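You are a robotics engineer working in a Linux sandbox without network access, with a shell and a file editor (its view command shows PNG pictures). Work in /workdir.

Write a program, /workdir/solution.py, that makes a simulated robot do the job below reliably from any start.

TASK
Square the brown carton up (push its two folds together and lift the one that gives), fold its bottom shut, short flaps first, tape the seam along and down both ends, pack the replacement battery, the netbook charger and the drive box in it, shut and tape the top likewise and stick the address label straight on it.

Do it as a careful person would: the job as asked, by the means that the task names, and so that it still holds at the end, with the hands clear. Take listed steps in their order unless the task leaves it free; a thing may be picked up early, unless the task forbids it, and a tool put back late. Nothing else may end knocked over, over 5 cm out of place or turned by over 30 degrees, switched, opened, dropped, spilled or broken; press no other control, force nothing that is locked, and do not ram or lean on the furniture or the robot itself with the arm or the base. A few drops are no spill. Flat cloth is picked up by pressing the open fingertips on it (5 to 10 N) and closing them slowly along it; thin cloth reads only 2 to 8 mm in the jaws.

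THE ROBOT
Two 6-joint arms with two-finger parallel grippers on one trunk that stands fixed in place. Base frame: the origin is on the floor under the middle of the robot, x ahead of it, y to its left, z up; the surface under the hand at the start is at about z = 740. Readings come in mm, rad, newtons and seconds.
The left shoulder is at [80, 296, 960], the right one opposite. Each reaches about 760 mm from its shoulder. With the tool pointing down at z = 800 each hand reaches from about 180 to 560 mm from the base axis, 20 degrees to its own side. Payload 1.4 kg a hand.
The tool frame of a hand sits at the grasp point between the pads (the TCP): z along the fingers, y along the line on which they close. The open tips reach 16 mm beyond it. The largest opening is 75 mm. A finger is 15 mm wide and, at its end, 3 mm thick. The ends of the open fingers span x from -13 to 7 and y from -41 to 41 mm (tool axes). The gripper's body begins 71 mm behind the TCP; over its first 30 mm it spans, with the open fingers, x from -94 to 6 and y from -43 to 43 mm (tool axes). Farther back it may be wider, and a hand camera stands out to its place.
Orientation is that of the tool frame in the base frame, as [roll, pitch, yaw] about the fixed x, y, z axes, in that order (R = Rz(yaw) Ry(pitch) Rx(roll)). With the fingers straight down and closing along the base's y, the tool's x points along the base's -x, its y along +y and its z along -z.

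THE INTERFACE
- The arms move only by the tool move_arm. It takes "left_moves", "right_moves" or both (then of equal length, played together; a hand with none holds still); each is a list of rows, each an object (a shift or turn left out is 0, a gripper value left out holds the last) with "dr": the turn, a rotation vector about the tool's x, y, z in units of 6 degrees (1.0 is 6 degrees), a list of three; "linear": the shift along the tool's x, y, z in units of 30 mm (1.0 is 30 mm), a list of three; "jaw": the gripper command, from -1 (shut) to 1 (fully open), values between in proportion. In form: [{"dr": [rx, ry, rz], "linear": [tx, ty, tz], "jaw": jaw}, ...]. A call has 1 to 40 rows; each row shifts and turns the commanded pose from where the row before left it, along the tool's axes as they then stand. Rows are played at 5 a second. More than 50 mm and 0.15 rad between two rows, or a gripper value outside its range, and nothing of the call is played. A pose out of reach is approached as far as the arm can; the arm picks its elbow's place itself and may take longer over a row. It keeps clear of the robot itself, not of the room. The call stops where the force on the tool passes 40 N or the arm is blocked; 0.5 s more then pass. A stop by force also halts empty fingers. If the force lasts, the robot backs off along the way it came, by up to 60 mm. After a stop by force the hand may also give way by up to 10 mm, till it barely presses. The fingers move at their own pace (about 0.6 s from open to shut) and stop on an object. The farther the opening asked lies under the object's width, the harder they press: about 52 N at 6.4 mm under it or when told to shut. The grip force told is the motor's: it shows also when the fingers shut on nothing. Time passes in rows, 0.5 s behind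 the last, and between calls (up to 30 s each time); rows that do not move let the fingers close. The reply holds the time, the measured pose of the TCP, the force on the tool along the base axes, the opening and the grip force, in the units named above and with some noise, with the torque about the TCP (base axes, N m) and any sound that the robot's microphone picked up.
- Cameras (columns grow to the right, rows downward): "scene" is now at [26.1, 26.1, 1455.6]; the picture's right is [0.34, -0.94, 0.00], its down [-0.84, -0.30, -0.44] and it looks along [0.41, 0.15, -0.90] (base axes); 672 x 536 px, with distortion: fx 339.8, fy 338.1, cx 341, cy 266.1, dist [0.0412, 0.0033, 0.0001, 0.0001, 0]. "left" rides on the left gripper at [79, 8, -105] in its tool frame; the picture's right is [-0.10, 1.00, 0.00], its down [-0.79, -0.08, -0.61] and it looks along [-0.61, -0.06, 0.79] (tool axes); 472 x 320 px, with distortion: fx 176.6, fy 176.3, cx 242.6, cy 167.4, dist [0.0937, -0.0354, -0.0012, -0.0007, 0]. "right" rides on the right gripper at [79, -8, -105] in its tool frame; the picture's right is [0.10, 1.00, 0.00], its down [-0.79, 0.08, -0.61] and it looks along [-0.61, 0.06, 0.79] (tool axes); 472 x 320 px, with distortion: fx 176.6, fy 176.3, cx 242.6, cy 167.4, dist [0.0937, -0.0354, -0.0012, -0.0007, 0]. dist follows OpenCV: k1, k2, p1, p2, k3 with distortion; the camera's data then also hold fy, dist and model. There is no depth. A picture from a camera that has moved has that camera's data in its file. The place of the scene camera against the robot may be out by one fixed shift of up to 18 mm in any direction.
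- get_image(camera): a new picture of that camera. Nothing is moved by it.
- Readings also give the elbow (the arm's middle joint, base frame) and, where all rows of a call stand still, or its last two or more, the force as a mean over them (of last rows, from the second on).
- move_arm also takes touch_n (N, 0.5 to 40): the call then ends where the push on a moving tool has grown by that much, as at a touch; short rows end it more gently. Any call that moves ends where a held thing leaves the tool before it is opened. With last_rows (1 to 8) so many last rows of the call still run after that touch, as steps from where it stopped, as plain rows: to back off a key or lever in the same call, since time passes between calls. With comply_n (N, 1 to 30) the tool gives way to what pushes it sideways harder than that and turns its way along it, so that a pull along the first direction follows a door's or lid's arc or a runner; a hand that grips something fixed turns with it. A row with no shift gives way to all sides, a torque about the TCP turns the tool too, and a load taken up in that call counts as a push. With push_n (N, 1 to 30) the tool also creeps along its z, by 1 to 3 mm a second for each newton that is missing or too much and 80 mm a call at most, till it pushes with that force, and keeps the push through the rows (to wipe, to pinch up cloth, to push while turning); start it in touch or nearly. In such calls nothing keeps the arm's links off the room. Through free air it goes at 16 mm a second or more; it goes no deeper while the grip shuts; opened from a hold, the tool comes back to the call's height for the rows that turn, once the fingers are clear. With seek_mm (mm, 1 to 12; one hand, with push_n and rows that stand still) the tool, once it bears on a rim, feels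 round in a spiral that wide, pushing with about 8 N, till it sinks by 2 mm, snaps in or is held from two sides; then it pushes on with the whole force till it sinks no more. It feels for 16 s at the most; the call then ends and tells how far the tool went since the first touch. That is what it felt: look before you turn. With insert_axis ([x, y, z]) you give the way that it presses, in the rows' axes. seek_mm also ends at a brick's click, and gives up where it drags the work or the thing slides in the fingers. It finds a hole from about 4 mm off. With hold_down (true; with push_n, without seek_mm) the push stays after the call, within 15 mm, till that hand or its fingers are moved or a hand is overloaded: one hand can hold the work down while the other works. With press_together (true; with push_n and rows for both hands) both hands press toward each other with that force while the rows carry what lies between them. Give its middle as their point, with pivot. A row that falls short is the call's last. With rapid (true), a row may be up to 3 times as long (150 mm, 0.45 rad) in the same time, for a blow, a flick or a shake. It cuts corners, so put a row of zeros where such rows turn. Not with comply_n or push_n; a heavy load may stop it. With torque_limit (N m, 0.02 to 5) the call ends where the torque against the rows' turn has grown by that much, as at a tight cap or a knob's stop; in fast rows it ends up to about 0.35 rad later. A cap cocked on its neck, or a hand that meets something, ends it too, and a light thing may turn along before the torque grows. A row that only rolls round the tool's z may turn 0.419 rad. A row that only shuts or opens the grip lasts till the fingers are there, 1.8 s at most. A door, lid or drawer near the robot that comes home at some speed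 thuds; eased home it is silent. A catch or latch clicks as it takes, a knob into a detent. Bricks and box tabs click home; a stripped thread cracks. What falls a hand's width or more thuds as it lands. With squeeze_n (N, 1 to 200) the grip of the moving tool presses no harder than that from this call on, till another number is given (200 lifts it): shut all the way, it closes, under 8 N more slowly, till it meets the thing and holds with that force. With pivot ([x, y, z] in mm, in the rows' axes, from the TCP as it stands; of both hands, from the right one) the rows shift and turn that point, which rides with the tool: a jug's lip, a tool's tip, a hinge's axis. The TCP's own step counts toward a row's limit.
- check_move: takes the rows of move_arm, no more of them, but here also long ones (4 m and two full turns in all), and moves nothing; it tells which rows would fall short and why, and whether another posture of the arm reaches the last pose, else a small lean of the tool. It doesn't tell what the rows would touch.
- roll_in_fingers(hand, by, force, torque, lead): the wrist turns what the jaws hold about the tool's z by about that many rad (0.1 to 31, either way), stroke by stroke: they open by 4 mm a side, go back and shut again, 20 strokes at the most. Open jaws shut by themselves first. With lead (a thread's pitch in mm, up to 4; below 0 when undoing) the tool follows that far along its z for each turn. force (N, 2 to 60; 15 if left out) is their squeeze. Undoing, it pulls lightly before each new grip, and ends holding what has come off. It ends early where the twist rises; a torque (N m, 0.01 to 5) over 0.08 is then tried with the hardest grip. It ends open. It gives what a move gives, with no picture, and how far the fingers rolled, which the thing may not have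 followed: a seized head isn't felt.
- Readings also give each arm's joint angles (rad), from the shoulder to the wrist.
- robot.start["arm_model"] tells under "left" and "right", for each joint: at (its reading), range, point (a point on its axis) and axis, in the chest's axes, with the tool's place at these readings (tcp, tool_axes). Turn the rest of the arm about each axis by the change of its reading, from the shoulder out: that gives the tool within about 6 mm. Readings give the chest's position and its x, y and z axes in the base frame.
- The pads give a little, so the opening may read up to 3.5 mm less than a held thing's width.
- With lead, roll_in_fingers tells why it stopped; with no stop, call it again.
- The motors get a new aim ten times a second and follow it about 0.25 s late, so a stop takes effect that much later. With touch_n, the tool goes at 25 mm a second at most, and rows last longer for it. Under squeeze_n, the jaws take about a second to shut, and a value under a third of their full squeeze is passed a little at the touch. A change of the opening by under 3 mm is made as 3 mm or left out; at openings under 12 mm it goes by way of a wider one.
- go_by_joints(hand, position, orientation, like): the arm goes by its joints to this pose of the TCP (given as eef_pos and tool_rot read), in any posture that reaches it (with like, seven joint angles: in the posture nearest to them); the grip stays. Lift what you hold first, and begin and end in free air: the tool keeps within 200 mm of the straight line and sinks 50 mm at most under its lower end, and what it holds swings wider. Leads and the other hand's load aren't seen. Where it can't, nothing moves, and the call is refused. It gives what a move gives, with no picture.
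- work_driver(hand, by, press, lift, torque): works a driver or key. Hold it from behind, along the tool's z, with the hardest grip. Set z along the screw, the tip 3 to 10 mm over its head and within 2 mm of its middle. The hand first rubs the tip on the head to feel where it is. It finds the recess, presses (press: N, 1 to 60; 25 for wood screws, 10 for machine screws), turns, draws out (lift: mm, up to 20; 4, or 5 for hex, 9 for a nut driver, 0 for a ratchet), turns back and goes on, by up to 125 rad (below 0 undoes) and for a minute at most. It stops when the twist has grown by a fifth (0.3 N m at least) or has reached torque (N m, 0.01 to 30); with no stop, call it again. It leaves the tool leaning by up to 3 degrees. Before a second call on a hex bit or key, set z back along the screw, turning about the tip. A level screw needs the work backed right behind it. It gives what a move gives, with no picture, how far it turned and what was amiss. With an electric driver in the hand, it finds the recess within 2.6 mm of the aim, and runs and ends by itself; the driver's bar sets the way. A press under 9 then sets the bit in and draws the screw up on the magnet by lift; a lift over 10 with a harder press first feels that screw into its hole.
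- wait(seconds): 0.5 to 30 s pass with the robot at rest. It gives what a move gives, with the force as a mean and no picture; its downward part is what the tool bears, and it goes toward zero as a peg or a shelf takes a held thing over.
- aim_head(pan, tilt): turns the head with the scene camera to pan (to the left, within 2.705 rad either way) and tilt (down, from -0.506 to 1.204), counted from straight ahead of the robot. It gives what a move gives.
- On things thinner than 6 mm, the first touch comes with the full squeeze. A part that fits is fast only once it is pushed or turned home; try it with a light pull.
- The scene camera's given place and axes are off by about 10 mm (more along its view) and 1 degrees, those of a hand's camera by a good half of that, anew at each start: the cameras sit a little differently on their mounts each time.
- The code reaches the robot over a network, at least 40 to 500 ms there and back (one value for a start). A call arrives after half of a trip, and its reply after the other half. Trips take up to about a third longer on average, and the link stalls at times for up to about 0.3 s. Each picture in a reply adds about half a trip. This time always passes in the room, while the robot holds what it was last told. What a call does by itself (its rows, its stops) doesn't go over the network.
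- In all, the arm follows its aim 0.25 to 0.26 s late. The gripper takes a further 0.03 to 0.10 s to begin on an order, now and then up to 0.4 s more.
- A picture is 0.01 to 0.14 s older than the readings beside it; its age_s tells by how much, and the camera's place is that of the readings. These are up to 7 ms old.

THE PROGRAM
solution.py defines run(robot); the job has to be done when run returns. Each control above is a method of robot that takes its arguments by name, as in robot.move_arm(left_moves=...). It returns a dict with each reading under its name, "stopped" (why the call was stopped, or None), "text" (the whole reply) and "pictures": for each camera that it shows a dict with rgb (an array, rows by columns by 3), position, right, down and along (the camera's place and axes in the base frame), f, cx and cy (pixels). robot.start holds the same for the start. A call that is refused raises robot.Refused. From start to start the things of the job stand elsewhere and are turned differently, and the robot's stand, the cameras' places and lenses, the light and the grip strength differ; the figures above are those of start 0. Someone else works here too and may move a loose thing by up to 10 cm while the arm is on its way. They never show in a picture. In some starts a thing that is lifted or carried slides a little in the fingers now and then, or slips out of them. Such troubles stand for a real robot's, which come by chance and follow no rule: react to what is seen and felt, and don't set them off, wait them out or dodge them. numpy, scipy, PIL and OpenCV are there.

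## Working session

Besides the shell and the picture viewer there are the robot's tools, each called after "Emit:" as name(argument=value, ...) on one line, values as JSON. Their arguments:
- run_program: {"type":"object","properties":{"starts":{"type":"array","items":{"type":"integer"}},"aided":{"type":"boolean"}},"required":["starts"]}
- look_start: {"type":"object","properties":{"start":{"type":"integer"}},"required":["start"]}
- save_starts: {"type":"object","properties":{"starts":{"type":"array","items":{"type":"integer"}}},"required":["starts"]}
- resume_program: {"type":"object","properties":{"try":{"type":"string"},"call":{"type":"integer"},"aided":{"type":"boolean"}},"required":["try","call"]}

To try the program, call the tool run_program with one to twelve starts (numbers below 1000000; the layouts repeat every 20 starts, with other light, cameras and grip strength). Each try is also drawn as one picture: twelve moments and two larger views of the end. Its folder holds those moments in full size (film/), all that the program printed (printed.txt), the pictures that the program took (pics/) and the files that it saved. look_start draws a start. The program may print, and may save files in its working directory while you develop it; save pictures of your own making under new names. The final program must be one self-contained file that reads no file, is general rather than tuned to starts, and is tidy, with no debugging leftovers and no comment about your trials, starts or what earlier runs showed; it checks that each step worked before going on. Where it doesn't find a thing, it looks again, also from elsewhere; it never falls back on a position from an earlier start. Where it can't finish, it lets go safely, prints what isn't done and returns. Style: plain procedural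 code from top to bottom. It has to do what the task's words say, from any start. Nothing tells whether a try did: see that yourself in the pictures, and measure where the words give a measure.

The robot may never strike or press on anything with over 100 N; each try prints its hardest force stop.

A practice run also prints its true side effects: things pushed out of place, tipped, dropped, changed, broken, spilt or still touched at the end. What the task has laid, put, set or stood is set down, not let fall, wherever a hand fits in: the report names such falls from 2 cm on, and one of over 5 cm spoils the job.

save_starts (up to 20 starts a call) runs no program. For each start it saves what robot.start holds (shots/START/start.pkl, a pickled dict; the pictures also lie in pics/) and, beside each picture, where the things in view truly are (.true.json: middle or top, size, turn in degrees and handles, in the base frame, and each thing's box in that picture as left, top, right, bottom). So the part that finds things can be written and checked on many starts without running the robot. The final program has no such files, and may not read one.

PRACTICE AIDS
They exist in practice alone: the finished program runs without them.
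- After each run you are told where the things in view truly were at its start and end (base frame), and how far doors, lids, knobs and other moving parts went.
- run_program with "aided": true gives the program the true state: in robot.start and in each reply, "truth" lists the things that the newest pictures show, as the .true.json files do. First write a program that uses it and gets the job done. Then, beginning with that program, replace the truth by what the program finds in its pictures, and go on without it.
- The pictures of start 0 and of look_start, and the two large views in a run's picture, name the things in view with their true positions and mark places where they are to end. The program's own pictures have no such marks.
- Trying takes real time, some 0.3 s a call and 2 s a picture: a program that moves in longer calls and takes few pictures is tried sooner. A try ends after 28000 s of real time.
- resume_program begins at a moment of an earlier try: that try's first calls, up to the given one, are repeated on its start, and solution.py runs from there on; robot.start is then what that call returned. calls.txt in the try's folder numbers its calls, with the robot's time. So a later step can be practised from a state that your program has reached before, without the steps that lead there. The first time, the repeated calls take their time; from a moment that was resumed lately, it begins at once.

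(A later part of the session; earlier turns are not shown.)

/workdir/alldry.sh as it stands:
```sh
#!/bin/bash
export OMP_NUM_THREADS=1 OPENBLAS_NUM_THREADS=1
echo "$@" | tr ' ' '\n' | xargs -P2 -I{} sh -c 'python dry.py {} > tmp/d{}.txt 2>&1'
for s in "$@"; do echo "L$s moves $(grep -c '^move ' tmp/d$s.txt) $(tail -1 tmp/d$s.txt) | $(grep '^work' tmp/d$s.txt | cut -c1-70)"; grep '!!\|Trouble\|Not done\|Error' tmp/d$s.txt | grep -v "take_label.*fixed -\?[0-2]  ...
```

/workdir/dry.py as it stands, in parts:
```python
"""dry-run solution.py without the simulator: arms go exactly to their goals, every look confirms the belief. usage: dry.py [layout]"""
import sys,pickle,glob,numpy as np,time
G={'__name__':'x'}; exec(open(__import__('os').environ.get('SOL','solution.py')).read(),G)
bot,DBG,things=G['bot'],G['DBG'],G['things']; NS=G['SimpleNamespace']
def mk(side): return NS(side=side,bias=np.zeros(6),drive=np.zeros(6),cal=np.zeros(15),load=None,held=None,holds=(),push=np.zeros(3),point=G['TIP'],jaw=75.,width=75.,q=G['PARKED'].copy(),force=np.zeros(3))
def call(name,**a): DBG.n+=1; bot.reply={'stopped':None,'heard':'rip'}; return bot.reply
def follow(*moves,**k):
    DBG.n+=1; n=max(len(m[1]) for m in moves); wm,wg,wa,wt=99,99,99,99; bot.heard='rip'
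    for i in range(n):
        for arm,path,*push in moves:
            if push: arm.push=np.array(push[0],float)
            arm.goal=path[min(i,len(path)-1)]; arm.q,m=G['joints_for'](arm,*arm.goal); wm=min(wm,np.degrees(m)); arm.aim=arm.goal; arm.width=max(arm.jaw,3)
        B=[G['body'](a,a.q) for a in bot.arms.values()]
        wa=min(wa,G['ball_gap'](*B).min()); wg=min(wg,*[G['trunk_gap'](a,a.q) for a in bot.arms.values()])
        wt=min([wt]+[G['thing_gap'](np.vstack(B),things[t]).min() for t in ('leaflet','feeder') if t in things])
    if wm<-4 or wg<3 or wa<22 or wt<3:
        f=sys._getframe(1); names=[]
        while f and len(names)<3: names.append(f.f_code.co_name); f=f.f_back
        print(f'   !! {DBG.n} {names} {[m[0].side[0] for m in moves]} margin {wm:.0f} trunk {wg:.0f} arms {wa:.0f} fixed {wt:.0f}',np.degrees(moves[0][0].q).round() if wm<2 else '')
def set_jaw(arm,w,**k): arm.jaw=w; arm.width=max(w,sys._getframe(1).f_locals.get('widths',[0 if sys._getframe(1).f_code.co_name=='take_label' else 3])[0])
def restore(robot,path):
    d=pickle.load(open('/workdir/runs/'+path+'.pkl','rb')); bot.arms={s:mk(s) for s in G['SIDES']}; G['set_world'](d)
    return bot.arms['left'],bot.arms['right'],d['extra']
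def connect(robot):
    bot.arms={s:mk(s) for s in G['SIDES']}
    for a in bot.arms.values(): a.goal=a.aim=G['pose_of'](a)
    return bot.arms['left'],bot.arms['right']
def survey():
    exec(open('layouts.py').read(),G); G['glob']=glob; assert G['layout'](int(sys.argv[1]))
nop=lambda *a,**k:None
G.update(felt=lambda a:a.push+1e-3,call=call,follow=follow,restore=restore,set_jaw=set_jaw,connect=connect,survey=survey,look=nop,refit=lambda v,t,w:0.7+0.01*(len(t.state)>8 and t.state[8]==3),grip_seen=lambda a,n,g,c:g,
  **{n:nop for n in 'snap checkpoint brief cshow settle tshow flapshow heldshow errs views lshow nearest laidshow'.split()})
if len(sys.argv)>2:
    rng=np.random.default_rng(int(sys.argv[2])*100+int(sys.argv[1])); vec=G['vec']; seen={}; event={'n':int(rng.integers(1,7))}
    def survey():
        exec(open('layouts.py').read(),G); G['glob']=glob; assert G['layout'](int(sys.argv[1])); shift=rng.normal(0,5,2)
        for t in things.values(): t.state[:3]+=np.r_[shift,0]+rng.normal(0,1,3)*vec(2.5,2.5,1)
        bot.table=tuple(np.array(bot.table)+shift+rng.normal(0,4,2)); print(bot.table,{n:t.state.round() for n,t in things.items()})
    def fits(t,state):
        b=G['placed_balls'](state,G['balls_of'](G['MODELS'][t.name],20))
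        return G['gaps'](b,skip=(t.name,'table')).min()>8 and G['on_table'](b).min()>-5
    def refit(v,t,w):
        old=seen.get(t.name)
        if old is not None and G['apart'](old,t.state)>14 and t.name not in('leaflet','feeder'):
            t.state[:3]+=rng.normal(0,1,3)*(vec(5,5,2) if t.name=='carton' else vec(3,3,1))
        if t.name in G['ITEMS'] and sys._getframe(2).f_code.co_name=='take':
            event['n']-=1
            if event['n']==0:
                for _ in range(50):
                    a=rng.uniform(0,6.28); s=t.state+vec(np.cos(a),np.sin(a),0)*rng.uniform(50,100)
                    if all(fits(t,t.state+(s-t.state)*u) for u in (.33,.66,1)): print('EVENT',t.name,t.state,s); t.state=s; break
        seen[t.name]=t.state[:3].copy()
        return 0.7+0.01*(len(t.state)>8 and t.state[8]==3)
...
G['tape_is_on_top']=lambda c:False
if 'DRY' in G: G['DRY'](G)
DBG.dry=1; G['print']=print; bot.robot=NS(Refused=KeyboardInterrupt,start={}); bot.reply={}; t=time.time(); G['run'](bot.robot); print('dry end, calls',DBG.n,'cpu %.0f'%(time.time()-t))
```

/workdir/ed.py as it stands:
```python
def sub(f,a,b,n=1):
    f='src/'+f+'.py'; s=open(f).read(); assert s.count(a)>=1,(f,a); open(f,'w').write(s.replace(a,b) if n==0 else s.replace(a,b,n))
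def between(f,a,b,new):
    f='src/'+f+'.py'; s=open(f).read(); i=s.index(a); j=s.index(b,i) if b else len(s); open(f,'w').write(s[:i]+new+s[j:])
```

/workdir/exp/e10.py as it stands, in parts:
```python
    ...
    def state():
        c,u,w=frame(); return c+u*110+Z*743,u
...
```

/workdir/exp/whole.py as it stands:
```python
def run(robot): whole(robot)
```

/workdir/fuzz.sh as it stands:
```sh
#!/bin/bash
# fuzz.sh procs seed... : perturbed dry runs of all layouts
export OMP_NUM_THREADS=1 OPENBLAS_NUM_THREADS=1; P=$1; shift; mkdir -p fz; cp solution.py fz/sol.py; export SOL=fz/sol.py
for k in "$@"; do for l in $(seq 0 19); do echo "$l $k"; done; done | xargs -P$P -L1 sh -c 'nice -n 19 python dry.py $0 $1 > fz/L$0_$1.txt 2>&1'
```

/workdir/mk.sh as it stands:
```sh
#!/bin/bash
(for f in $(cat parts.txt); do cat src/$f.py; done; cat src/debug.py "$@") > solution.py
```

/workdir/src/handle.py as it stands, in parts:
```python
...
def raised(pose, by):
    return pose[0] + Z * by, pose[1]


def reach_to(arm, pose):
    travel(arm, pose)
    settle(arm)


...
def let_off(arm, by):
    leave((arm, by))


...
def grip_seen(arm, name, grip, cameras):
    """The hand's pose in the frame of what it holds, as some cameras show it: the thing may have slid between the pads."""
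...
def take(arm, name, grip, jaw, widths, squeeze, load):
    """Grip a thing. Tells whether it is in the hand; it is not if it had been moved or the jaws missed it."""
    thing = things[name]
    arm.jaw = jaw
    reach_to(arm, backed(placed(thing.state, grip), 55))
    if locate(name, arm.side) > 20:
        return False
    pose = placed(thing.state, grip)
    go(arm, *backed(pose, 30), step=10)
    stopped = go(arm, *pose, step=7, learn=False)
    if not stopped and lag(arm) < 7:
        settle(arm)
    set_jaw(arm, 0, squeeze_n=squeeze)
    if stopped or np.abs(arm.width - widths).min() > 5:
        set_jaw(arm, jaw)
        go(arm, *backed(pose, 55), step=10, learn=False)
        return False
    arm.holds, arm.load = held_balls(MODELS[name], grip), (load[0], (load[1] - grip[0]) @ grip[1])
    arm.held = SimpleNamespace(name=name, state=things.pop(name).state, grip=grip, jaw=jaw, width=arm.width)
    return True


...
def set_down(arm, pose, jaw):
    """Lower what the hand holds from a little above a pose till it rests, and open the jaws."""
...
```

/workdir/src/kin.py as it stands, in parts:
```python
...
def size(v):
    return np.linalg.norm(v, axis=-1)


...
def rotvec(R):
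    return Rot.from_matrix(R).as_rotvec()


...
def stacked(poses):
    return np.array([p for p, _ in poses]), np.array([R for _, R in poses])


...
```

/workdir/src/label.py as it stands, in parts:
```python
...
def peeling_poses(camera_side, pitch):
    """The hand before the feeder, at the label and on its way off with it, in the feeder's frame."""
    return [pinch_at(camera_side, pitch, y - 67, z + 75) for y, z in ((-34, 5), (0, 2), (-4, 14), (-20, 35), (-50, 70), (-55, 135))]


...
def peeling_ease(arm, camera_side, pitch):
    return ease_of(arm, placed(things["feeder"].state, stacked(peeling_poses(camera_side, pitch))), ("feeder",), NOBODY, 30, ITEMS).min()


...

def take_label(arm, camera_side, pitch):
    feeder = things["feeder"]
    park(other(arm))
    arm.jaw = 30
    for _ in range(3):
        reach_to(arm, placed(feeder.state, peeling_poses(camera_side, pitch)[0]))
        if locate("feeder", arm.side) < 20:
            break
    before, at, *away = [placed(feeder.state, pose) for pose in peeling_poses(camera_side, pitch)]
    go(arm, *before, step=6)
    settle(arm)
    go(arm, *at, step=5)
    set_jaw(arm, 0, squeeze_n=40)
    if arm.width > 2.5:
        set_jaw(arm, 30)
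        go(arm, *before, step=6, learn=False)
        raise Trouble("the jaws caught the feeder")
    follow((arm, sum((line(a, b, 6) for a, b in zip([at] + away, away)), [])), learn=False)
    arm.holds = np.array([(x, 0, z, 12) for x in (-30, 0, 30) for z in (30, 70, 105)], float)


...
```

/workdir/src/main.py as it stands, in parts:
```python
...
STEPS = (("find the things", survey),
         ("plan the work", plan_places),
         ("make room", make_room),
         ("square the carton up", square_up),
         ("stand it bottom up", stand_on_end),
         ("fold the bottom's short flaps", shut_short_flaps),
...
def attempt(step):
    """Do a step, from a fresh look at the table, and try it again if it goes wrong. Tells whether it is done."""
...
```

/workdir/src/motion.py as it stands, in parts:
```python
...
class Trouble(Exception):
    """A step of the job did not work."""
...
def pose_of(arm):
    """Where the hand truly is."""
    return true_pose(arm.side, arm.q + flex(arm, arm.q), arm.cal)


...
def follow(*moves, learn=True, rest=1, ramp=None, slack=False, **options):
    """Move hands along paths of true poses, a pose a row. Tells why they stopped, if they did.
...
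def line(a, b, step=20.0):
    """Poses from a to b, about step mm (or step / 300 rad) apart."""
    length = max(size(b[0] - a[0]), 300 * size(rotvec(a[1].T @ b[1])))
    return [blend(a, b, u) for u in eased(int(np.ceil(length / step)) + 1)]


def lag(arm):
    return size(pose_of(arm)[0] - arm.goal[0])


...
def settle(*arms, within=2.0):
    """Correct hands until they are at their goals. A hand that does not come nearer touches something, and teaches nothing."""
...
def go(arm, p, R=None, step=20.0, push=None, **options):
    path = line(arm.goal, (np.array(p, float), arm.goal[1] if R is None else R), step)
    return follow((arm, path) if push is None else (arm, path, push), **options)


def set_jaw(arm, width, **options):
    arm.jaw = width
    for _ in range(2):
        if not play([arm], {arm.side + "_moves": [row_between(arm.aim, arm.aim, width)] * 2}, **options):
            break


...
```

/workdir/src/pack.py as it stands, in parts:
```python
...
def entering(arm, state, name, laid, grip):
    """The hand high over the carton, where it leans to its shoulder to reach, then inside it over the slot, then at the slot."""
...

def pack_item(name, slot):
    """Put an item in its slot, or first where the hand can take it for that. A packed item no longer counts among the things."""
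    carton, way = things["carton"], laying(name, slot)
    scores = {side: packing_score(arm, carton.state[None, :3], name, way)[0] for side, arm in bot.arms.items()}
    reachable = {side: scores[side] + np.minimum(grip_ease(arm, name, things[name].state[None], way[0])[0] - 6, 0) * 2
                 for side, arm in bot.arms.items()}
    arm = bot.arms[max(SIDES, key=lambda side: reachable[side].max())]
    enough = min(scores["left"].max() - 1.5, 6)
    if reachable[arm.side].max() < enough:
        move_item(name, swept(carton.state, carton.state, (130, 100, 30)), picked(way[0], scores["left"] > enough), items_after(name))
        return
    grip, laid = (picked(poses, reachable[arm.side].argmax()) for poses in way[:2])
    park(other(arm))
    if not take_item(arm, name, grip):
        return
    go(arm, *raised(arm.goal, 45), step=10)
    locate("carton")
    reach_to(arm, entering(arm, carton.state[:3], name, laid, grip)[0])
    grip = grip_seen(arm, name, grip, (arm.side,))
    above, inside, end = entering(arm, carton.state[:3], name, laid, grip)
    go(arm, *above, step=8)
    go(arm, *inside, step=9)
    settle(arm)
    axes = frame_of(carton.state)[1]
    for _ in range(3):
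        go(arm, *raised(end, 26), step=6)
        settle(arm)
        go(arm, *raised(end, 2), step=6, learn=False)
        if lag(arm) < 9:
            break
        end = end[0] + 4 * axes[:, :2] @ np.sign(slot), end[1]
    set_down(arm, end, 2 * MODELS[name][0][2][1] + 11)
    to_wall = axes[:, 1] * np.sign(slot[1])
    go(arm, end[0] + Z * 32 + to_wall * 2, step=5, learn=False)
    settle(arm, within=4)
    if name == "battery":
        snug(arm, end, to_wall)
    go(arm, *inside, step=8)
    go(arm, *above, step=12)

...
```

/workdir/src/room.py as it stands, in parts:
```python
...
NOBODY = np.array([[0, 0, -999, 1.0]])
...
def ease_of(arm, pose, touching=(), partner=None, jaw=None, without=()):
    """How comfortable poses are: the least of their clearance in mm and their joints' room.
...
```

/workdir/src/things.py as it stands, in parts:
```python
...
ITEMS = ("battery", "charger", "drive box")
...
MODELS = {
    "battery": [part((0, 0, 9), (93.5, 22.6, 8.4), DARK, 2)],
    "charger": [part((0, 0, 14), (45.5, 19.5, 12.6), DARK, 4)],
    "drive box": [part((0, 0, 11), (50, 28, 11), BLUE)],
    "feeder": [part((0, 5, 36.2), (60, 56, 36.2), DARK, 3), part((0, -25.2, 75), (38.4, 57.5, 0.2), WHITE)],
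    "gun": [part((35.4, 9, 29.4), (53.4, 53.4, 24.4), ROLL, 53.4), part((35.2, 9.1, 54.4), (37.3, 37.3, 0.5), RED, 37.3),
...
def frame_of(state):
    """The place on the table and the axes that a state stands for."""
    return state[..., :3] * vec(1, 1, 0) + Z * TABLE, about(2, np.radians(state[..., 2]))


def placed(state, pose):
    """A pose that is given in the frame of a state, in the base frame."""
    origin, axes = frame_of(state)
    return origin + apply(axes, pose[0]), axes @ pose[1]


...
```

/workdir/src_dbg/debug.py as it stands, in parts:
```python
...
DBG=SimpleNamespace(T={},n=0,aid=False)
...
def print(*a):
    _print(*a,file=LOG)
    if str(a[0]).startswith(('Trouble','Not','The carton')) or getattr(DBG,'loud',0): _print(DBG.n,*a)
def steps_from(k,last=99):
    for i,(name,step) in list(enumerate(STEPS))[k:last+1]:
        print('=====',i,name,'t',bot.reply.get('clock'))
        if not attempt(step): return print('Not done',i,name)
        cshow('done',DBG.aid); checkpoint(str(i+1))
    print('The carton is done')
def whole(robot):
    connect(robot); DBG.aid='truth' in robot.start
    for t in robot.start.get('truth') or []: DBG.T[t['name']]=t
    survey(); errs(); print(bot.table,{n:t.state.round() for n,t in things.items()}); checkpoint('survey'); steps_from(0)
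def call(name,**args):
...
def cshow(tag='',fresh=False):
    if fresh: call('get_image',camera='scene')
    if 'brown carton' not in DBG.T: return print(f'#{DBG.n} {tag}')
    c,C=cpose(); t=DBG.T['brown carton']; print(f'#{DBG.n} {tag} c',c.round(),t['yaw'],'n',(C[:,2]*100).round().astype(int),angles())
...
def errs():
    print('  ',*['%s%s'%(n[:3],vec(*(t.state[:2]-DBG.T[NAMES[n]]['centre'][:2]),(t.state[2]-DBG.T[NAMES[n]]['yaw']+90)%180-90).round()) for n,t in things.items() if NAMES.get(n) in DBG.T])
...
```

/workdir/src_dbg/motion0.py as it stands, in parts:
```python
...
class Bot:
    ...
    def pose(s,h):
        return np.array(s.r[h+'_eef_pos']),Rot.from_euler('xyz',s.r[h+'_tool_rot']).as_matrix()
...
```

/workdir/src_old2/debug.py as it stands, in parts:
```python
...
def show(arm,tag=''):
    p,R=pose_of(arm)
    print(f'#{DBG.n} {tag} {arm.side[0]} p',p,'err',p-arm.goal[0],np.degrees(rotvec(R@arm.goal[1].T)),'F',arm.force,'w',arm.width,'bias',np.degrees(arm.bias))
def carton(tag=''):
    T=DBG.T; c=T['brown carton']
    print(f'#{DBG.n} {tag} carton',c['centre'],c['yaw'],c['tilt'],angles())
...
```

```bash
cd /workdir; grep -l "Not done\|Error" fz/*.txt; ls fz | wc -l; pkill -f fuzz.sh; pkill xargs; pkill -f dry.py; cat > tmp/e.py <<'EOF'
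from ed import *
sub('label','''    return ease_of(arm, placed(things["feeder"].state, stacked(peeling_poses(camera_side, pitch))), ("feeder",), NOBODY, 30, ITEMS).min()''',
'''    poses = placed(things["feeder"].state, stacked(peeling_poses(camera_side, pitch)))
    return ease_of(arm, poses, ("feeder",), NOBODY, 30, ITEMS).min()''')
sub('debug','list(enumerate(STEPS))[k:last+1]','list(enumerate(STEPS[1:]))[k:last+1]')
sub('debug','survey(); errs();','attempt(survey); errs();')
sub('debug',"cshow('done',DBG.aid)","cshow('done')")
s=open('src/debug.py').read()+'''
import sys
def trace(name,show):
    f=globals()[name]
    def wrapped(*a,**k):
        r=f(*a,**k)
        try:
            t=show(r,*a,**k)
            if t is not None: print(f'  [{DBG.n}]',name,*t)
        except Exception as e: print('trace',name,e)
        return r
    globals()[name]=wrapped
def caller(n=3): return sys._getframe(n).f_code.co_name
def offs(arm): return arm.side[0],(pose_of(arm)[0]-arm.goal[0]).round()
trace('refit',lambda r,v,t,w:(t.name,v.camera,'%.2f'%r,t.state) if r<0.6 or t.name=='label' else None)
trace('locate',lambda r,n,c='scene':(n,c,'%.0f'%r,things[n].state) if r>12 else None)
trace('seek',lambda r,n:(n,things[n].state))
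trace('tell_apart',lambda r,*a:(things['carton'].state,))
trace('has_changed',lambda r,*a:(r,things['carton'].state))
trace('take',lambda r,arm,n,*a:(n,arm.side,r,arm.width))
trace('put_down',lambda r,arm,g:(arm.side,g))
trace('slide',lambda r,n,g,*a:(n,g,things[n].state))
trace('shove',lambda r,g:(g,things['carton'].state))
trace('drag',lambda r,g:(g,things['carton'].state))
trace('grip_seen',lambda r,arm,n,g,c:(n,(r[0]-g[0]).round(),np.degrees(rotvec(g[1].T@r[1])).round()))
trace('best_move',lambda r,n,*a:(n,round(max(r[0],-999)),r[1] and r[1].side,things[n].state.round(),r[3]))
trace('work_place',lambda r:(r[0],))
trace('push_folds',lambda r,s,f:(r,f))
trace('landing',lambda r,*a:(round(r[0]),r[1].side,r[2],r[3]))
trace('break_flap',lambda r,f:(f,things['carton'].state))
trace('crease',lambda r,h,b,far:(h[1],far,things['carton'].state[4:8]))
trace('fold_short_flaps',lambda r:(r,things['carton'].state[4:8]))
trace('run_roller',lambda r,s,top,g,stops,off,rips:(off.round(),rips,*offs(bot.arms['right'])))
trace('settle',lambda r,*arms,**k:[x for a in arms for x in offs(a)] if max(lag(a) for a in arms)>6 else None)
trace('set_down',lambda r,arm,*a:offs(arm))
trace('pack_item',lambda r,n,s:(n,s,n not in things))
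trace('label_plan',lambda r:(round(r[0]),r[1].side,*r[2:6]) if caller()=='apply_label' and len(r)>1 else None)
trace('take_label',lambda r,arm,*a:(arm.width,))
trace('dropped',lambda r,arm:(r,))
'''
open('src/debug.py','w').write(s)
s=open('dry.py').read().replace("if 'DRY' in G","G['STEPS']=(('find',G['survey']),)+G['STEPS'][1:]\nif 'DRY' in G"); open('dry.py','w').write(s)
EOF
PYTHONPATH=. python tmp/e.py; ./mk.sh exp/whole.py; ./alldry.sh 0 1 2 3; tail -25 tmp/d1.txt
```

```text
74
L0 moves 0 dry end, calls 483 cpu 45 | 
L1 moves 0 dry end, calls 465 cpu 47 | 
L2 moves 0 dry end, calls 465 cpu 55 | 
L3 moves 0 dry end, calls 456 cpu 51 | 
  [291] pack_item drive box [ 50. -18.] True
===== 11 fold the top's short flaps t None
  [314] fold_short_flaps True [89.6 89.6  0.   0. ]
===== 12 fold the top's long flaps t None
  [321] drag [425. 120. 170.] [425.  120.  350.   94.   89.6  89.6   0.    0.    0. ]
  [340] crease 2 92 [89.6 89.6 53.   0. ]
  [357] crease 3 92 [89.6 89.6 53.  53. ]
===== 13 tape the top t None
  [363] take gun right True 21.5
  [382] run_roller [ 0.  0. -0.] [7. 4. 0.] r [-0. -0. -0.]
  [388] run_roller [ 0.  0. -0.] [7. 8. 0.] r [-0. -0. -0.]
  [405] run_roller [0. 0. 0.] [ 7. 12. 10.] r [-0. -0. -0.]
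  [411] set_down r [-0.  0. -0.]
  [412] put_down right [ 586.3 -325.7   63.8]
===== 14 put the tape gun back t None
  [416] take gun right True 21.5
  [421] set_down r [-0.  0. -0.]
  [422] put_down right [ 586.3 -325.7   -6.2]
===== 15 stick the label on t None
  [423] label_plan 11 right 1 35 [ 0. 22. 90.] 35.0
  [423] label_plan 11 right 1 35 [ 0. 22. 90.] 35.0
   !! 426 ['go', 'take_label', 'wrapped'] ['r'] margin 25 trunk 99 arms 99 fixed -2 
  [427] take_label 3
The carton is done
dry end, calls 465 cpu 47
```

```bash
cd /workdir; grep -n "STOP\|Trouble\|=====" runs/105_start151/log.txt | cut -c1-220 | head -50; ls runs/105_start151 | head -20
```

```text
4:===== 0 plan the work t 141.9
10:===== 1 make room t 158.2
32:===== 2 square the carton up t 331.4
87:===== 3 stand it bottom up t 552.0
90:  [276] STOP stopped in row 6 (right hand): the held thing left the tool; the commanded pose is now the measured one
103:===== 4 fold the bottom's short flaps t 612.5
134:===== 5 fold the bottom's long flaps t 728.7
159:===== 6 lay the tape gun ready t 882.4
170:===== 7 tape the bottom t 928.2
233:===== 8 tip the carton over t 1152.3
285:===== 9 stand it upright t 1550.4
301:===== 10 pack it t 1610.9
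318:  [856] STOP stopped in row 6 (right hand): the force on the tool passed its limit at 41 N (the readings are from after the stop); the commanded pose is now the measured one
321:  [861] STOP stopped in row 5 (right hand): the arm was blocked (hand on something outside); the commanded pose is now the measured one
343:  [951] STOP stopped in row 7 (left hand): the force on the tool passed its limit at 40 N (the readings are from after the stop); the commanded pose is now the measured one
351:===== 11 fold the top's short flaps t 1961.6
371:===== 12 fold the top's long flaps t 2020.4
392:===== 13 tape the top t 2153.9
422:  [1135] STOP stopped in row 14 (right hand): the arm was blocked; the commanded pose is now the measured one
455:===== 14 put the tape gun back t 2381.6
464:===== 15 stick the label on t 2426.5
calls.txt
ck_1.pkl
ck_10.pkl
ck_11.pkl
ck_12.pkl
ck_13.pkl
ck_14.pkl
ck_15.pkl
ck_16.pkl
ck_2.pkl
ck_3.pkl
ck_4.pkl
ck_5.pkl
ck_6.pkl
ck_7.pkl
ck_8.pkl
ck_9.pkl
ck_survey.pkl
ck_t.pkl
film
```

```bash
cd /workdir; sed -i "s/sys._getframe(2).f_code.co_name=='take'/any(f.name=='take' for f in __import__('traceback').extract_stack())/" dry.py; (for f in $(cat parts.txt); do cat src_dbg/$f.py; done; cat src_dbg/debug.py exp/whole.py) > tmp/old.py; sed "s/^G\['STEPS'\]=.*//" dry.py > tmp/dry_old.py; export OMP_NUM_THREADS=1 OPENBLAS_NUM_THREADS=1; for l in 0 1; do SOL=tmp/old.py python tmp/dry_old.py $l 2>&1 | tail -1 & done; wait; sed -n 286,350p runs/105_start151/log.txt | cut -c1-200
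```

```text
dry end, calls 483 cpu 50
dry end, calls 465 cpu 52
   fit leaflet scene 0.69 [801.2  11.9 -87.3]
landing 15.420222318116771 left 1 [400.  80. 255.]
   jaw 32 31.7 flap in tool [-7. -7.  9.] err [-0. -7.  7.] btf:-8 lw:87
   jaw 0 2.5 flap in tool [-8. -1. 15.] err [-0. -2. -2.] lw:87
#772 shut c [432. -20. 824.] 0.0 n [-2 63 78] lw:87
2.5
#778 hang c [370.  86. 846.] 75.0 n [-26   4  97] lw:87
#780 touch c [371.  88. 812.] 75.0 n [-26   4  97] lw:87
    l p [409.8  77.5 921. ] err [-0.2  0.2  0.6] [-0.2 -0.1 -0.3] felt [ 0.1  0.2 -0.3] F [ 0. -1.  2.] w 2.5
   jaw 42 42.2 flap in tool [-6. 10.  4.] err [1. 2. 3.] lw:87
#783 down c [393.  75. 787.] 84.0 n [  0   0 100] lw:87
    l p [471.9  62.7 875.2] err [1.2 1.6 3.1] [ 0.3 -0.3 -0.3] felt [ 0.4 -0.8 -1.2] F [-7.  2.  1.] w 42.2
   fit carton scene 0.61 0.66 [392.9  76.8 262.5  94.    0.2   0.3   2.1  -1.3  -2.8]
#789 done c [400.  74. 787.] 83.0 n [  0   0 100] lw:87
== checkpoint 10 call 789
===== 10 pack it t 1610.9
pack battery [-0. 32.] left [np.float64(7.0), np.float64(4.0), np.float64(7.0), np.float64(-385.0)]
   at l p [591.9 174.1 763.4] err [0.4 0.1 2.2] [-0.  -0.2 -0.1] felt [ 0.  -0.2 -0.5] F [-4.  0.  2.] w 65.1
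take battery left 46.0
   in hand battery ('left',) [1.] [ 0.2 -0.3 -2.8 -0.1  0.7  1. ]
    l p [415.5  63.2 779.3] err [-2.3  0.7  0.6] [0.1 0.1 0. ] felt [ 0.3 -0.6 -0.9] F [-1. -1. -1.] w 46.0
     near b10/p6:5 b14/p0:6 b9/p7:6 b10/p7:7
   up l p [413.   65.3 802.9] err [-6.7  3.1 -5.7] [ 0.7  1.4 -0. ] felt [0.2 0.3 1.1] F [ 2. -2. -4.] w 55.9
   s0 l p [379.4  67.8 803.6] err [ 0.9  0.4 -1.1] [-0.  -0.1  0. ] felt [-0. -0. -0.] F [-6.  1.  1.] w 0.0
   s1 l p [375.3  66.4 774.9] err [-3.1 -1.   0.3] [-0.3  0.2 -0.9] felt [ 0.4  0.3 -0.1] F [0. 1. 2.] w 0.0
   s2 l p [420.6  63.3 780.4] err [ 9.3 -0.   2.4] [-0.6 -1.4  1.3] felt [0.7 0.3 0.5] F [ 5. -3. -3.] w 0.0
#832 out c [411.  70. 787.] 87.0 n [  0   0 100] lw:87
   true in carton [ 2.4 65.4 16. ] -355.85589861540785 0
pack charger [-58. -13.] right [np.float64(3.0), np.float64(9.0), np.float64(2.0), np.float64(9.0)]
   at r p [ 291.  -204.8  763.8] err [-0.2 -0.7 -1. ] [ 0.   0.2 -0.2] felt [-0.1 -0.3  1. ] F [-1. -1.  3.] w 59.0
take charger right 39.7
   in hand charger ('right',) [0.9] [ 0.8 -0.2  4.1  0.1 -0.9 -0.2]
  [856] STOP stopped in row 6 (right hand): the force on the tool passed its limit at 41 N (the readings are from after the stop); the commanded pose is now the measured one
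    r p [400.7 131.7 838.7] err [ 7.7  3.4 68.3] [-1.2 -5.3 -1.2] felt [  4.   14.5 -21.1] F [-2.  4. 23.] w 39.7
     near b4/p4:7 b12/p4:10 b5/p4:12 b19/p2:15
  [861] STOP stopped in row 5 (right hand): the arm was blocked (hand on something outside); the commanded pose is now the measured one
    r p [403.4 129.3 842.8] err [0. 0. 0.] [0. 0. 0.] felt [-0.2  0.7 -0.5] F [-1.  1.  1.] w 39.7
     near b4/p4:8 b12/p4:11 b5/p4:13 b19/p2:14
   up r p [398.8 156.3 836.1] err [11.7 23.7 35.8] [ 4.3 -5.1  0.6] felt [-0.3  1.9 -6.2] F [1. 3. 4.] w 49.6
#870 out c [413.  55. 787.] 88.0 n [  0   0 100] ltf:21 lw:87
   true in carton [-43.1   7.   21. ] -351.9073389300396 0
drag [402.7  72.4 266.9] [400.  80. 255.] left -1.0 -1.0 0.0 0.0 52 4
drag [404.5  60.6 268. ] [400.  80. 255.] left -1.0 -1.0 0.0 0.0 52 4
#895 dragged c [405.  69. 788.] 74.0 n [  1   0 100] ltf:21 lw:87
    l p [331.4  97.9 883.3] err [-0.9 -0.3 -0.7] [-0.2  0.4 -0.2] felt [ 0.1 -0.  -0.1] F [-0. -2. -4.] w 2.9
pack drive box [ 50. -18.] right [np.float64(6.0), np.float64(-90.0), np.float64(-218.0), np.float64(-90.0)]
move drive box 12 right [ 395. -284.  105.] [ 367. -224.  120.] 0.0 () -inf
   fit drive box right 0.28 0.67 [ 391.  -271.4  103.9]
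   at r p [ 392.1 -272.9  761. ] err [ 1.1 -1.5  1. ] [ 0.  -0.   0.4] felt [ 0.2  0.3 -1. ] F [0. 2. 3.] w 74.8
take drive box right 55.2
   in hand drive box ('right',) [1.] [-0.6 -0.2 -0.3  0.1 -1.2 -0.4]
#923  drive box true [374.0, -229.0, 751.0] 120.0 0 mine [ 366.8 -225.1  120.8]
pack drive box [ 50. -18.] left [np.float64(6.0), np.float64(-90.0), np.float64(5.0), np.float64(-90.0)]
   fit drive box left 0.50 0.44 0.44 [ 372.2 -229.5  120.9]
   at l p [ 364.7 -219.4  757.8] err [-10.   14.4  -3.8] [ 2.5  2.4 -0.4] felt [  3.1  -4.4 -10.7] F [-2.  4. 14.] w 74.5
take drive box left 55.2
   in hand drive box ('left',) [0.1] [-0.1  0.1 -1.6 -0.   1.8  0.1]
  [951] STOP stopped in row 7 (left hand): the force on the tool passed its limit at 40 N (the readings are from after the stop); the commanded pose is now the measured one
    l p [383.2  22.5 789.2] err [0. 0. 0.] [0. 0. 0.] felt [-0.1 -0.1 -0.3] F [-2.  1.  2.] w 54.8
     near b14/p2:-13 b15/p2:-9 b4/p6:5 b4/p7:6
   up l p [368.   30.4 799.8] err [-1.1  3.2 -5.8] [0.8 0.5 0. ] felt [0.2 0.2 1.9] F [ 2.  0. -4.] w 67.0
#960 out c [404.  67. 787.] 74.0 n [  0   0 100] ltf:9 lw:87
   true in carton [ 64.9 -10.4  18. ] -170.91486792025492 0
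#961 done c [404.  67. 787.] 74.0 n [  0   0 100] ltf:9 lw:87
== checkpoint 11 call 961
```

```bash
cd /workdir; for d in runs/10[345]_start*; do awk -v d=$d '/===== 10/{p=1} /===== 11/{p=0} p&&/^pack /{name=$2; side=$0; sub(/.*\] (left|right)/,"",side); arm=($0~/ right \[/)?"R":"L"; printf "%s%s:%s ", "", substr(name,1,3), arm} p&&/STOP/{printf "STOP "} p&&/near b/{split(prev,a,"err \\["); split(a[2],b,"\\]"); n=split(b[1],c," "); printf "(%d) ", c[3]} {prev=$0} END{print substr(d,6)}' $d/log.txt; done
```

```text
bat:L bat:L (2) cha:L (0) dri:L (1) 103_start100
bat:L (0) cha:L (1) dri:L dri:L (0) 103_start101
bat:L (9) (9) (9) cha:L (5) dri:L (2) 103_start102
bat:L (3) cha:L (6) (3) dri:L dri:L (0) 103_start105
bat:L bat:L bat:L bat:L bat:L bat:L bat:L bat:L bat:L bat:L (0) cha:L cha:L cha:L (1) dri:L (1) 103_start107
bat:L (0) cha:L (0) dri:L (0) (3) 103_start109
103_start110
103_start111
bat:L (0) cha:R (1) dri:L (2) 103_start113
bat:L (6) cha:L (1) dri:R dri:R dri:R 103_start115
bat:L (1) cha:L (-2) dri:L (0) 103_start117
bat:L (0) cha:L (0) dri:R dri:L (3) 103_start119
bat:L bat:L (1) cha:L (2) dri:L (1) 104_start123
bat:L (7) cha:L (-1) dri:L (0) 104_start124
bat:L bat:L bat:L bat:L bat:L bat:L bat:L bat:L bat:L bat:L (0) cha:R (1) dri:L dri:L (0) 104_start126
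bat:L (2) cha:L (2) dri:R dri:L (0) 104_start127
bat:L bat:L (8) (8) (8) cha:L (0) dri:L dri:L (0) 104_start128
bat:L bat:L (1) cha:R (0) dri:R dri:L (5) 104_start129
bat:L (2) cha:L (0) dri:L (1) 104_start130
104_start131
104_start132
bat:L (0) STOP cha:L cha:L (0) dri:L (0) 104_start134
bat:L bat:L (0) cha:L (0) dri:L (0) 104_start135
bat:L bat:L (0) cha:L (1) dri:R dri:L (0) (4) 104_start136
bat:L (1) cha:L (4) dri:L (1) 105_start140
bat:L (0) cha:L (-1) dri:L (5) 105_start141
bat:L (5) cha:L (4) dri:L (1) 105_start142
bat:L (0) cha:L (0) dri:L STOP dri:L (0) (3) 105_start145
bat:L bat:L (-1) cha:L (3) dri:R dri:L (1) 105_start146
bat:L (2) cha:L (0) dri:R dri:L (-1) 105_start147
bat:L (5) cha:L (0) dri:L dri:L (0) 105_start148
bat:L (0) cha:R STOP (68) STOP (0) dri:R dri:L STOP (0) 105_start151
bat:L (2) cha:L (3) dri:L (0) 105_start152
bat:L (2) cha:R (1) dri:L (1) 105_start153
bat:L (4) cha:L (5) dri:L dri:L (0) 105_start154
bat:L (1) cha:L (1) dri:R dri:L (3) 105_start155
```

```bash
cd /workdir; for s in 154 140; do sed -n '/===== 15/,$p' runs/105_start$s/log.txt | cut -c1-190 | head -16; done; for d in runs/10[345]_start*; do sed -n '/===== 15/,$p' $d/log.txt | grep -A1 " feeder true" | grep -v "^--" | paste - - | sed 's/ felt.* w / w /; s/#[0-9]* *feeder true//' | awk -v d=$d '{print substr(d,15),$0}' | tr -s ' ' | cut -c1-170; done
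```

```text
===== 15 stick the label on t 1976.4
   fit leaflet scene 0.47 [705.  225.3 -89.2]
   fit leaflet scene 0.66 [708.3 225.6 -88.5]
   fit carton scene 0.70 [421.2 117.  170.5]
label 14 left -1 35 [ 0. 22. 90.] 35.0
   fit feeder left 0.45 0.43 0.45 [575.3 -88.4 -88.7]
#980  feeder true [576.0, -90.0, 777.0] -90.0 0 mine [575.3 -88.4 -88.7]
    l p [497.2 -92.  827.9] err [ 2.  -1.7  1.7] [-0.5 -0.5 -0.1] felt [ 0.1 -0.   0.2] F [-6.  8.  2.] w 7.3
Trouble: the jaws caught the feeder
   fit leaflet scene 0.61 [707.  225.5 -88.8]
label 14 left -1 35 [ 0. 22. 90.] 35.0
#996  feeder true [576.0, -90.0, 777.0] -90.0 0 mine [570.8 -88.  -89. ]
    l p [490.7 -90.5 839.4] err [ 0.  -1.2 13.2] [ 0.7 -1.5  0.9] felt [ 2.4 -1.6 -2.1] F [-4. -1.  3.] w 0.2
   fit carton scene 0.51 0.41 0.10 [423.3 108.8 169.5]
     label {'centre': [446.0, 91.0, 890.0], 'size': [76.0, 114.0, 0.0], 'yaw': -102.0, 'tilt': 47, 'foot_top_z': [850.0, 930.0]}
    l p [367.3 103.7 858.7] err [ 2.9 -1.1  8.5] [-1.4 -2.2  1.1] felt [ 2.4 -0.4 -3.5] F [-2.  1.  7.] w 0.2
===== 15 stick the label on t 2038.4
   fit leaflet scene 0.63 [704.6 208.5 -87. ]
   fit carton scene 0.57 0.43 0.44 [422.4  54.6 169.7]
label 14 left -1 35 [  0. -22.  90.] 35.0
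#999  feeder true [633.0, -90.0, 777.0] -101.0 0 mine [ 641.3  -92.6 -100.9]
    l p [562.6 -77.2 826.5] err [0.  0.3 0.3] [ 0.6 -0.1  0.1] felt [ 0.1 -0.1  0. ] F [-8.  7.  2.] w 7.1
Trouble: the jaws caught the feeder
   fit leaflet scene 0.63 [704.6 208.5 -87. ]
   fit carton scene 0.52 0.46 0.39 [420.9  54.9 168.8]
label 14 left -1 35 [ 0. 22. 90.] 35.0
#1020  feeder true [633.0, -90.0, 777.0] -101.0 0 mine [ 629.7  -89.4 -101. ]
    l p [554.6 -76.  835.8] err [ 3.5 -1.8  9.7] [ 0.2 -1.1  0.3] felt [ 0.7 -0.8 -1.2] F [-6.  3.  3.] w 0.2
     label {'centre': [432.0, 32.0, 894.0], 'size': [76.0, 114.0, 0.0], 'yaw': -101.0, 'tilt': 46, 'foot_top_z': [855.0, 934.0]}
    l p [367.   40.7 855.6] err [ 3.5 -3.1  5.4] [-0.8 -1.   0.3] felt [-0.7  0.1 -0.6] F [0. 0. 5.] w 0.2
     label {'centre': [420.0, 35.0, 845.0], 'size': [76.0, 114.0, 0.0], 'yaw': -100.0, 'tilt': 1, 'foot_top_z': [834.0, 856.0]}
    r p [441.9  24.2 854. ] err [-1.  -0.7 -0.1] [-0.3  0.1  0. ] felt [ 0.   0.2 -8.1] F [ 1. -0.  9.] w 0.0
100 [633.0, -90.0, 777.0] -101.0 0 mine [ 631.2 -99. -100.5]	 l p [554.8 -88. 836.7] err [ 2.4 -3.6 10.5] [-0.1 -1.7 0.5] w 0.4
101 [739.0, -121.0, 777.0] -69.0 0 mine [ 747.3 -123.9 -68.7]	 r p [ 674.4 -154.7 835.4] err [ 1.7 -1.7 9.2] [ 0.2 -0.7 -0.7] w 0.4
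102 [539.0, -207.0, 777.0] -71.0 0 mine [ 537.8 -204.6 -70.5]	 r p [ 465.2 -232.1 834.2] err [ 2.9 -0.8 8.1] [-0.2 -2. -0.3] w 0.3
105 [569.0, -160.0, 777.0] -105.0 0 mine [ 577.2 -171. -104.3]	 l p [ 503.8 -148.9 835.2] err [4.2 2.3 9. ] [ 0.7 -1.8 1.4] w 0.3
107 [696.0, -241.0, 777.0] -109.0 0 mine [ 700.5 -249.5 -108.9]	 r p [ 626.4 -223.5 836. ] err [ 1.6 -0. 9.9] [-1. -1.1 -0.5] w 0.5
109 [641.0, -280.0, 777.0] -80.0 0 mine [ 649.3 -285.9 -79.7]	 r p [ 575.6 -301.5 835. ] err [ 5.2 -1.3 8.9] [ 0.1 -1.7 -0.8] w 0.4
113 [531.0, -182.0, 777.0] -98.0 0 mine [ 534.7 -181.7 -98.1]	 l p [ 459.5 -172.9 835.4] err [ 4.1 -2.4 9.2] [ 0.2 -1.2 -0.2] w 0.4
117 [626.0, -240.0, 777.0] -90.0 0 mine [ 628. -246.6 -90.5]	 r p [ 554. -244.1 835.4] err [6.1 1.8 9.2] [-0.2 -2.4 -0. ] w 0.2
119 [593.0, -258.0, 777.0] -86.0 0 mine [ 588.1 -256.4 -85.5]	 r p [ 512.7 -262. 835. ] err [4.4 0.7 8.8] [-0.2 -1.9 0.1] w 0.4
123 [676.0, -190.0, 777.0] -90.0 0 mine [ 675.7 -193.3 -90.1]	 r p [ 599.8 -191.5 838.1] err [ 4.2 1.6 11.9] [-0.8 -1.5 -0.2] w 0.4
124 [604.0, -248.0, 777.0] -94.0 0 mine [ 608. -256.3 -93.9]	 r p [ 532.2 -250.2 833.6] err [4.2 0.7 7.4] [ 0.1 -1.2 -0.2] w 0.4
126 [636.0, -308.0, 777.0] -111.0 0 mine [ 632.3 -308.3 -111. ]	 r p [ 561.9 -279.2 834.8] err [4.4 0.4 8.7] [-0.7 -1.2 -0.3] w 0.3
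128 [599.0, -163.0, 777.0] -109.0 0 mine [ 602.9 -158.1 -108.9]	 l p [ 531.4 -136.1 843. ] err [ 4.3 -3.9 16.8] [-0.4 -2.5 0.7] w 0.3
129 [641.0, -280.0, 777.0] -80.0 0 mine [ 645.2 -288.6 -80.2]	 r p [ 570.1 -301.6 832. ] err [3.9 0.6 5.8] [-0.3 -1.5 0.4] w 0.3
130 [626.0, -5.0, 777.0] -78.0 0 mine [624.8 -10.1 -77.8]	 l p [550.1 -26.8 838. ] err [ 3.5 0.3 11.8] [ 1. -1.6 0.8] w 0.4
134 [576.0, -90.0, 777.0] -90.0 0 mine [575.9 -98.8 -88.8]	 l p [ 501.4 -102.5 835.3] err [ 5.5 -2.1 9.2] [-0.1 -1.6 0.3] w 0.5
135 [724.0, -143.0, 777.0] -93.0 0 mine [ 723. -146.8 -92.7]	 r p [ 646.5 -140.3 836.2] err [ 3.5 2.7 10. ] [-0.2 -1.2 -0.1] w 0.4
136 [677.0, -261.0, 777.0] -109.0 0 mine [ 679.2 -253.7 -108.3]	 r p [ 606.1 -230.7 834.9] err [ 3. -2.2 8.8] [-1. -1. -0.5] w 0.3
140 [633.0, -90.0, 777.0] -101.0 0 mine [ 641.3 -92.6 -100.9]	 l p [562.6 -77.2 826.5] err [0. 0.3 0.3] [ 0.6 -0.1 0.1] w 7.1
140 [633.0, -90.0, 777.0] -101.0 0 mine [ 629.7 -89.4 -101. ]	 l p [554.6 -76. 835.8] err [ 3.5 -1.8 9.7] [ 0.2 -1.1 0.3] w 0.2
141 [739.0, -122.0, 777.0] -69.0 0 mine [ 749.2 -115.8 -67.8]	 r p [ 679.3 -143.6 834.9] err [4.3 2.4 8.7] [ 0.3 -1.4 -0.9] w 0.4
142 [539.0, -207.0, 777.0] -71.0 0 mine [ 540.3 -206.2 -71.6]	 r p [ 470.3 -226.6 835.1] err [6. 4.8 8.9] [ 1. -2. 0.2] w 0.3
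145 [569.0, -160.0, 777.0] -105.0 0 mine [ 579.8 -163.9 -103.7]	 l p [ 504.3 -144.7 837. ] err [ 2.4 0.2 10.9] [ 1. -1.9 1. ] w 0.3
146 [636.0, -308.0, 777.0] -111.0 0 mine [ 630. -306.7 -110.8]	 r p [ 559.3 -278.9 835.7] err [ 4.2 -0.7 9.5] [-0.8 -1.2 -0.3] w 0.3
147 [696.0, -241.0, 777.0] -109.0 0 mine [ 697.8 -241. -108.5]	 r p [ 625.6 -215.3 836.8] err [ 3.7 0.2 10.6] [-0.7 -1.3 -0.3] w 0.3
148 [599.0, -163.0, 777.0] -109.0 0 mine [ 606.2 -165.5 -108.4]	 l p [ 534.7 -142.2 834.4] err [ 4.5 -2. 8.2] [-0.2 -1.6 0.3] w 0.5
151 [689.0, -300.0, 777.0] -96.0 0 mine [ 679.3 -299.7 -95.8]	 r p [ 602.4 -292.2 835.3] err [ 2.7 -0.6 9.1] [-0.8 -1.3 -0.4] w 0.2
152 [549.0, -128.0, 777.0] -107.0 0 mine [ 539.1 -123.2 -106.3]	 l p [ 463.6 -104. 838.8] err [ 1.4 -3.3 12.7] [ 0.2 -2.1 0.8] w 0.4
153 [531.0, -182.0, 777.0] -98.0 0 mine [ 544.7 -187.8 -97.6]	 l p [ 465.8 -177.4 837.4] err [ 0.6 -0.1 11.2] [ 0.9 -2.2 0.6] w 0.3
154 [576.0, -90.0, 777.0] -90.0 0 mine [575.3 -88.4 -88.7]	 l p [497.2 -92. 827.9] err [ 2. -1.7 1.7] [-0.5 -0.5 -0.1] w 7.3
154 [576.0, -90.0, 777.0] -90.0 0 mine [570.8 -88. -89. ]	 l p [490.7 -90.5 839.4] err [ 0. -1.2 13.2] [ 0.7 -1.5 0.9] w 0.2
155 [724.0, -143.0, 777.0] -93.0 0 mine [ 737. -131.3 -93.3]	 l p [ 656.4 -129.5 830.4] err [ 0.8 -2.9 6.7] [-0.3 -1.2 -0.1] w 0.3
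```

```bash
cd /workdir; cat > tmp/e.py <<'EOF'
from ed import *
between('label','''    go(arm, *before, step=6)
    settle(arm)
    go(arm, *at, step=5)''','''    arm.holds = np.array([(x, 0''','''    for short in np.outer((0, 5, 10), frame_of(feeder.state)[1][:, 1]):
        go(arm, before[0] - short, before[1], step=6)
        settle(arm)
        go(arm, at[0] - short, at[1], step=5)
        set_jaw(arm, 0, squeeze_n=40)
        if arm.width < 2.5:
            break
        set_jaw(arm, 30)
    else:
        go(arm, *before, step=6, learn=False)
        raise Trouble("the jaws caught the feeder")
    away = [(p - short, R) for p, R in [at] + away]
    follow((arm, sum((line(a, b, 6) for a, b in zip(away, away[1:])), [])), learn=False)
''')
sub('label','''def take_label(arm, camera_side, pitch):
''','''def take_label(arm, camera_side, pitch):
    """Pinch the label and peel it off. If the jaws catch the feeder's lip, they try again farther out."""
''')
sub('handle','''    arm.holds, arm.load = held_balls''','''    grip = grip[0] + X * ((pose_of(arm)[0] - pose[0]) @ frame_of(thing.state)[1]), grip[1]
    arm.holds, arm.load = held_balls''')
sub('pack','''def pack_item(name, slot):''','''def sink(arm, poses, inward, step):
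    """Lower the hand between the flaps to the first of some poses. Where it meets a flap's edge, all are shifted inward."""
    bias = arm.bias
    for _ in range(4):
        if not go(arm, *poses[0], step=step) and pose_of(arm)[0][2] < poses[0][0][2] + 14:
            settle(arm)
            return poses[1:]
        arm.bias, poses = bias, [(p + inward, R) for p, R in poses]
        let_off(arm, Z * 30)
    raise Trouble("the hand does not get past the carton's flaps")


def pack_item(name, slot):''')
between('pack','''    reach_to(arm, entering(arm, carton.state[:3], name, laid, grip)[0])''','''    set_down(arm, end, 2 * MODELS''','''    reach_to(arm, entering(arm, carton.state[:3], name, laid, arm.held.grip)[0])
    grip = grip_seen(arm, name, arm.held.grip, (arm.side,))
    above, inside, end = entering(arm, carton.state[:3], name, laid, grip)
    axes = frame_of(carton.state)[1]
    outward = axes[:, :2] @ np.sign(slot)
    go(arm, *above, step=8)
    inside, end = sink(arm, [inside, inside, end], -5 * outward, 9)
    for _ in range(3):
        end, = sink(arm, [raised(end, 26), end], -5 * outward, 6)
        if not go(arm, *raised(end, 2), step=6, learn=False) and lag(arm) < 9:
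            break
        end = end[0] + 4 * outward, end[1]
''')
s=open('src/debug.py').read()+'''trace('sink',lambda r,arm,p,*a:((r[-1][0]-p[-1][0]).round(),) if size(r[-1][0]-p[-1][0])>1 else None)
'''
open('src/debug.py','w').write(s)
EOF
PYTHONPATH=. python tmp/e.py; python tmp/unused.py; sed -n '/^def sink/,/^def reaching_ease/p' src/pack.py; ./mk.sh exp/whole.py; ./alldry.sh 0 11
```

```text
unused ['run'] dups set()
[] 2959
def sink(arm, poses, inward, step):
    """Lower the hand between the flaps to the first of some poses. Where it meets a flap's edge, all are shifted inward."""
    bias = arm.bias
    for _ in range(4):
        if not go(arm, *poses[0], step=step) and pose_of(arm)[0][2] < poses[0][0][2] + 14:
            settle(arm)
            return poses[1:]
        arm.bias, poses = bias, [(p + inward, R) for p, R in poses]
        let_off(arm, Z * 30)
    raise Trouble("the hand does not get past the carton's flaps")


def pack_item(name, slot):
    """Put an item in its slot, or first where the hand can take it for that. A packed item no longer counts among the things."""
    carton, way = things["carton"], laying(name, slot)
    scores = {side: packing_score(arm, carton.state[None, :3], name, way)[0] for side, arm in bot.arms.items()}
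    reachable = {side: scores[side] + np.minimum(grip_ease(arm, name, things[name].state[None], way[0])[0] - 6, 0) * 2
                 for side, arm in bot.arms.items()}
    arm = bot.arms[max(SIDES, key=lambda side: reachable[side].max())]
    enough = min(scores["left"].max() - 1.5, 6)
    if reachable[arm.side].max() < enough:
        move_item(name, swept(carton.state, carton.state, (130, 100, 30)), picked(way[0], scores["left"] > enough), items_after(name))
        return
    grip, laid = (picked(poses, reachable[arm.side].argmax()) for poses in way[:2])
    park(other(arm))
    if not take_item(arm, name, grip):
        return
    go(arm, *raised(arm.goal, 45), step=10)
    locate("carton")
    reach_to(arm, entering(arm, carton.state[:3], name, laid, arm.held.grip)[0])
    grip = grip_seen(arm, name, arm.held.grip, (arm.side,))
    above, inside, end = entering(arm, carton.state[:3], name, laid, grip)
    axes = frame_of(carton.state)[1]
    outward = axes[:, :2] @ np.sign(slot)
    go(arm, *above, step=8)
    inside, end = sink(arm, [inside, inside, end], -5 * outward, 9)
    for _ in range(3):
        end, = sink(arm, [raised(end, 26), end], -5 * outward, 6)
        if not go(arm, *raised(end, 2), step=6, learn=False) and lag(arm) < 9:
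            break
        end = end[0] + 4 * outward, end[1]
    set_down(arm, end, 2 * MODELS[name][0][2][1] + 11)
    to_wall = axes[:, 1] * np.sign(slot[1])
    go(arm, end[0] + Z * 32 + to_wall * 2, step=5, learn=False)
    settle(arm, within=4)
    if name == "battery":
        snug(arm, end, to_wall)
    go(arm, *inside, step=8)
    go(arm, *above, step=12)


def reaching_ease(name, without=()):
L0 moves 0 dry end, calls 483 cpu 46 | 
L11 moves 0 dry end, calls 503 cpu 57 | 
```

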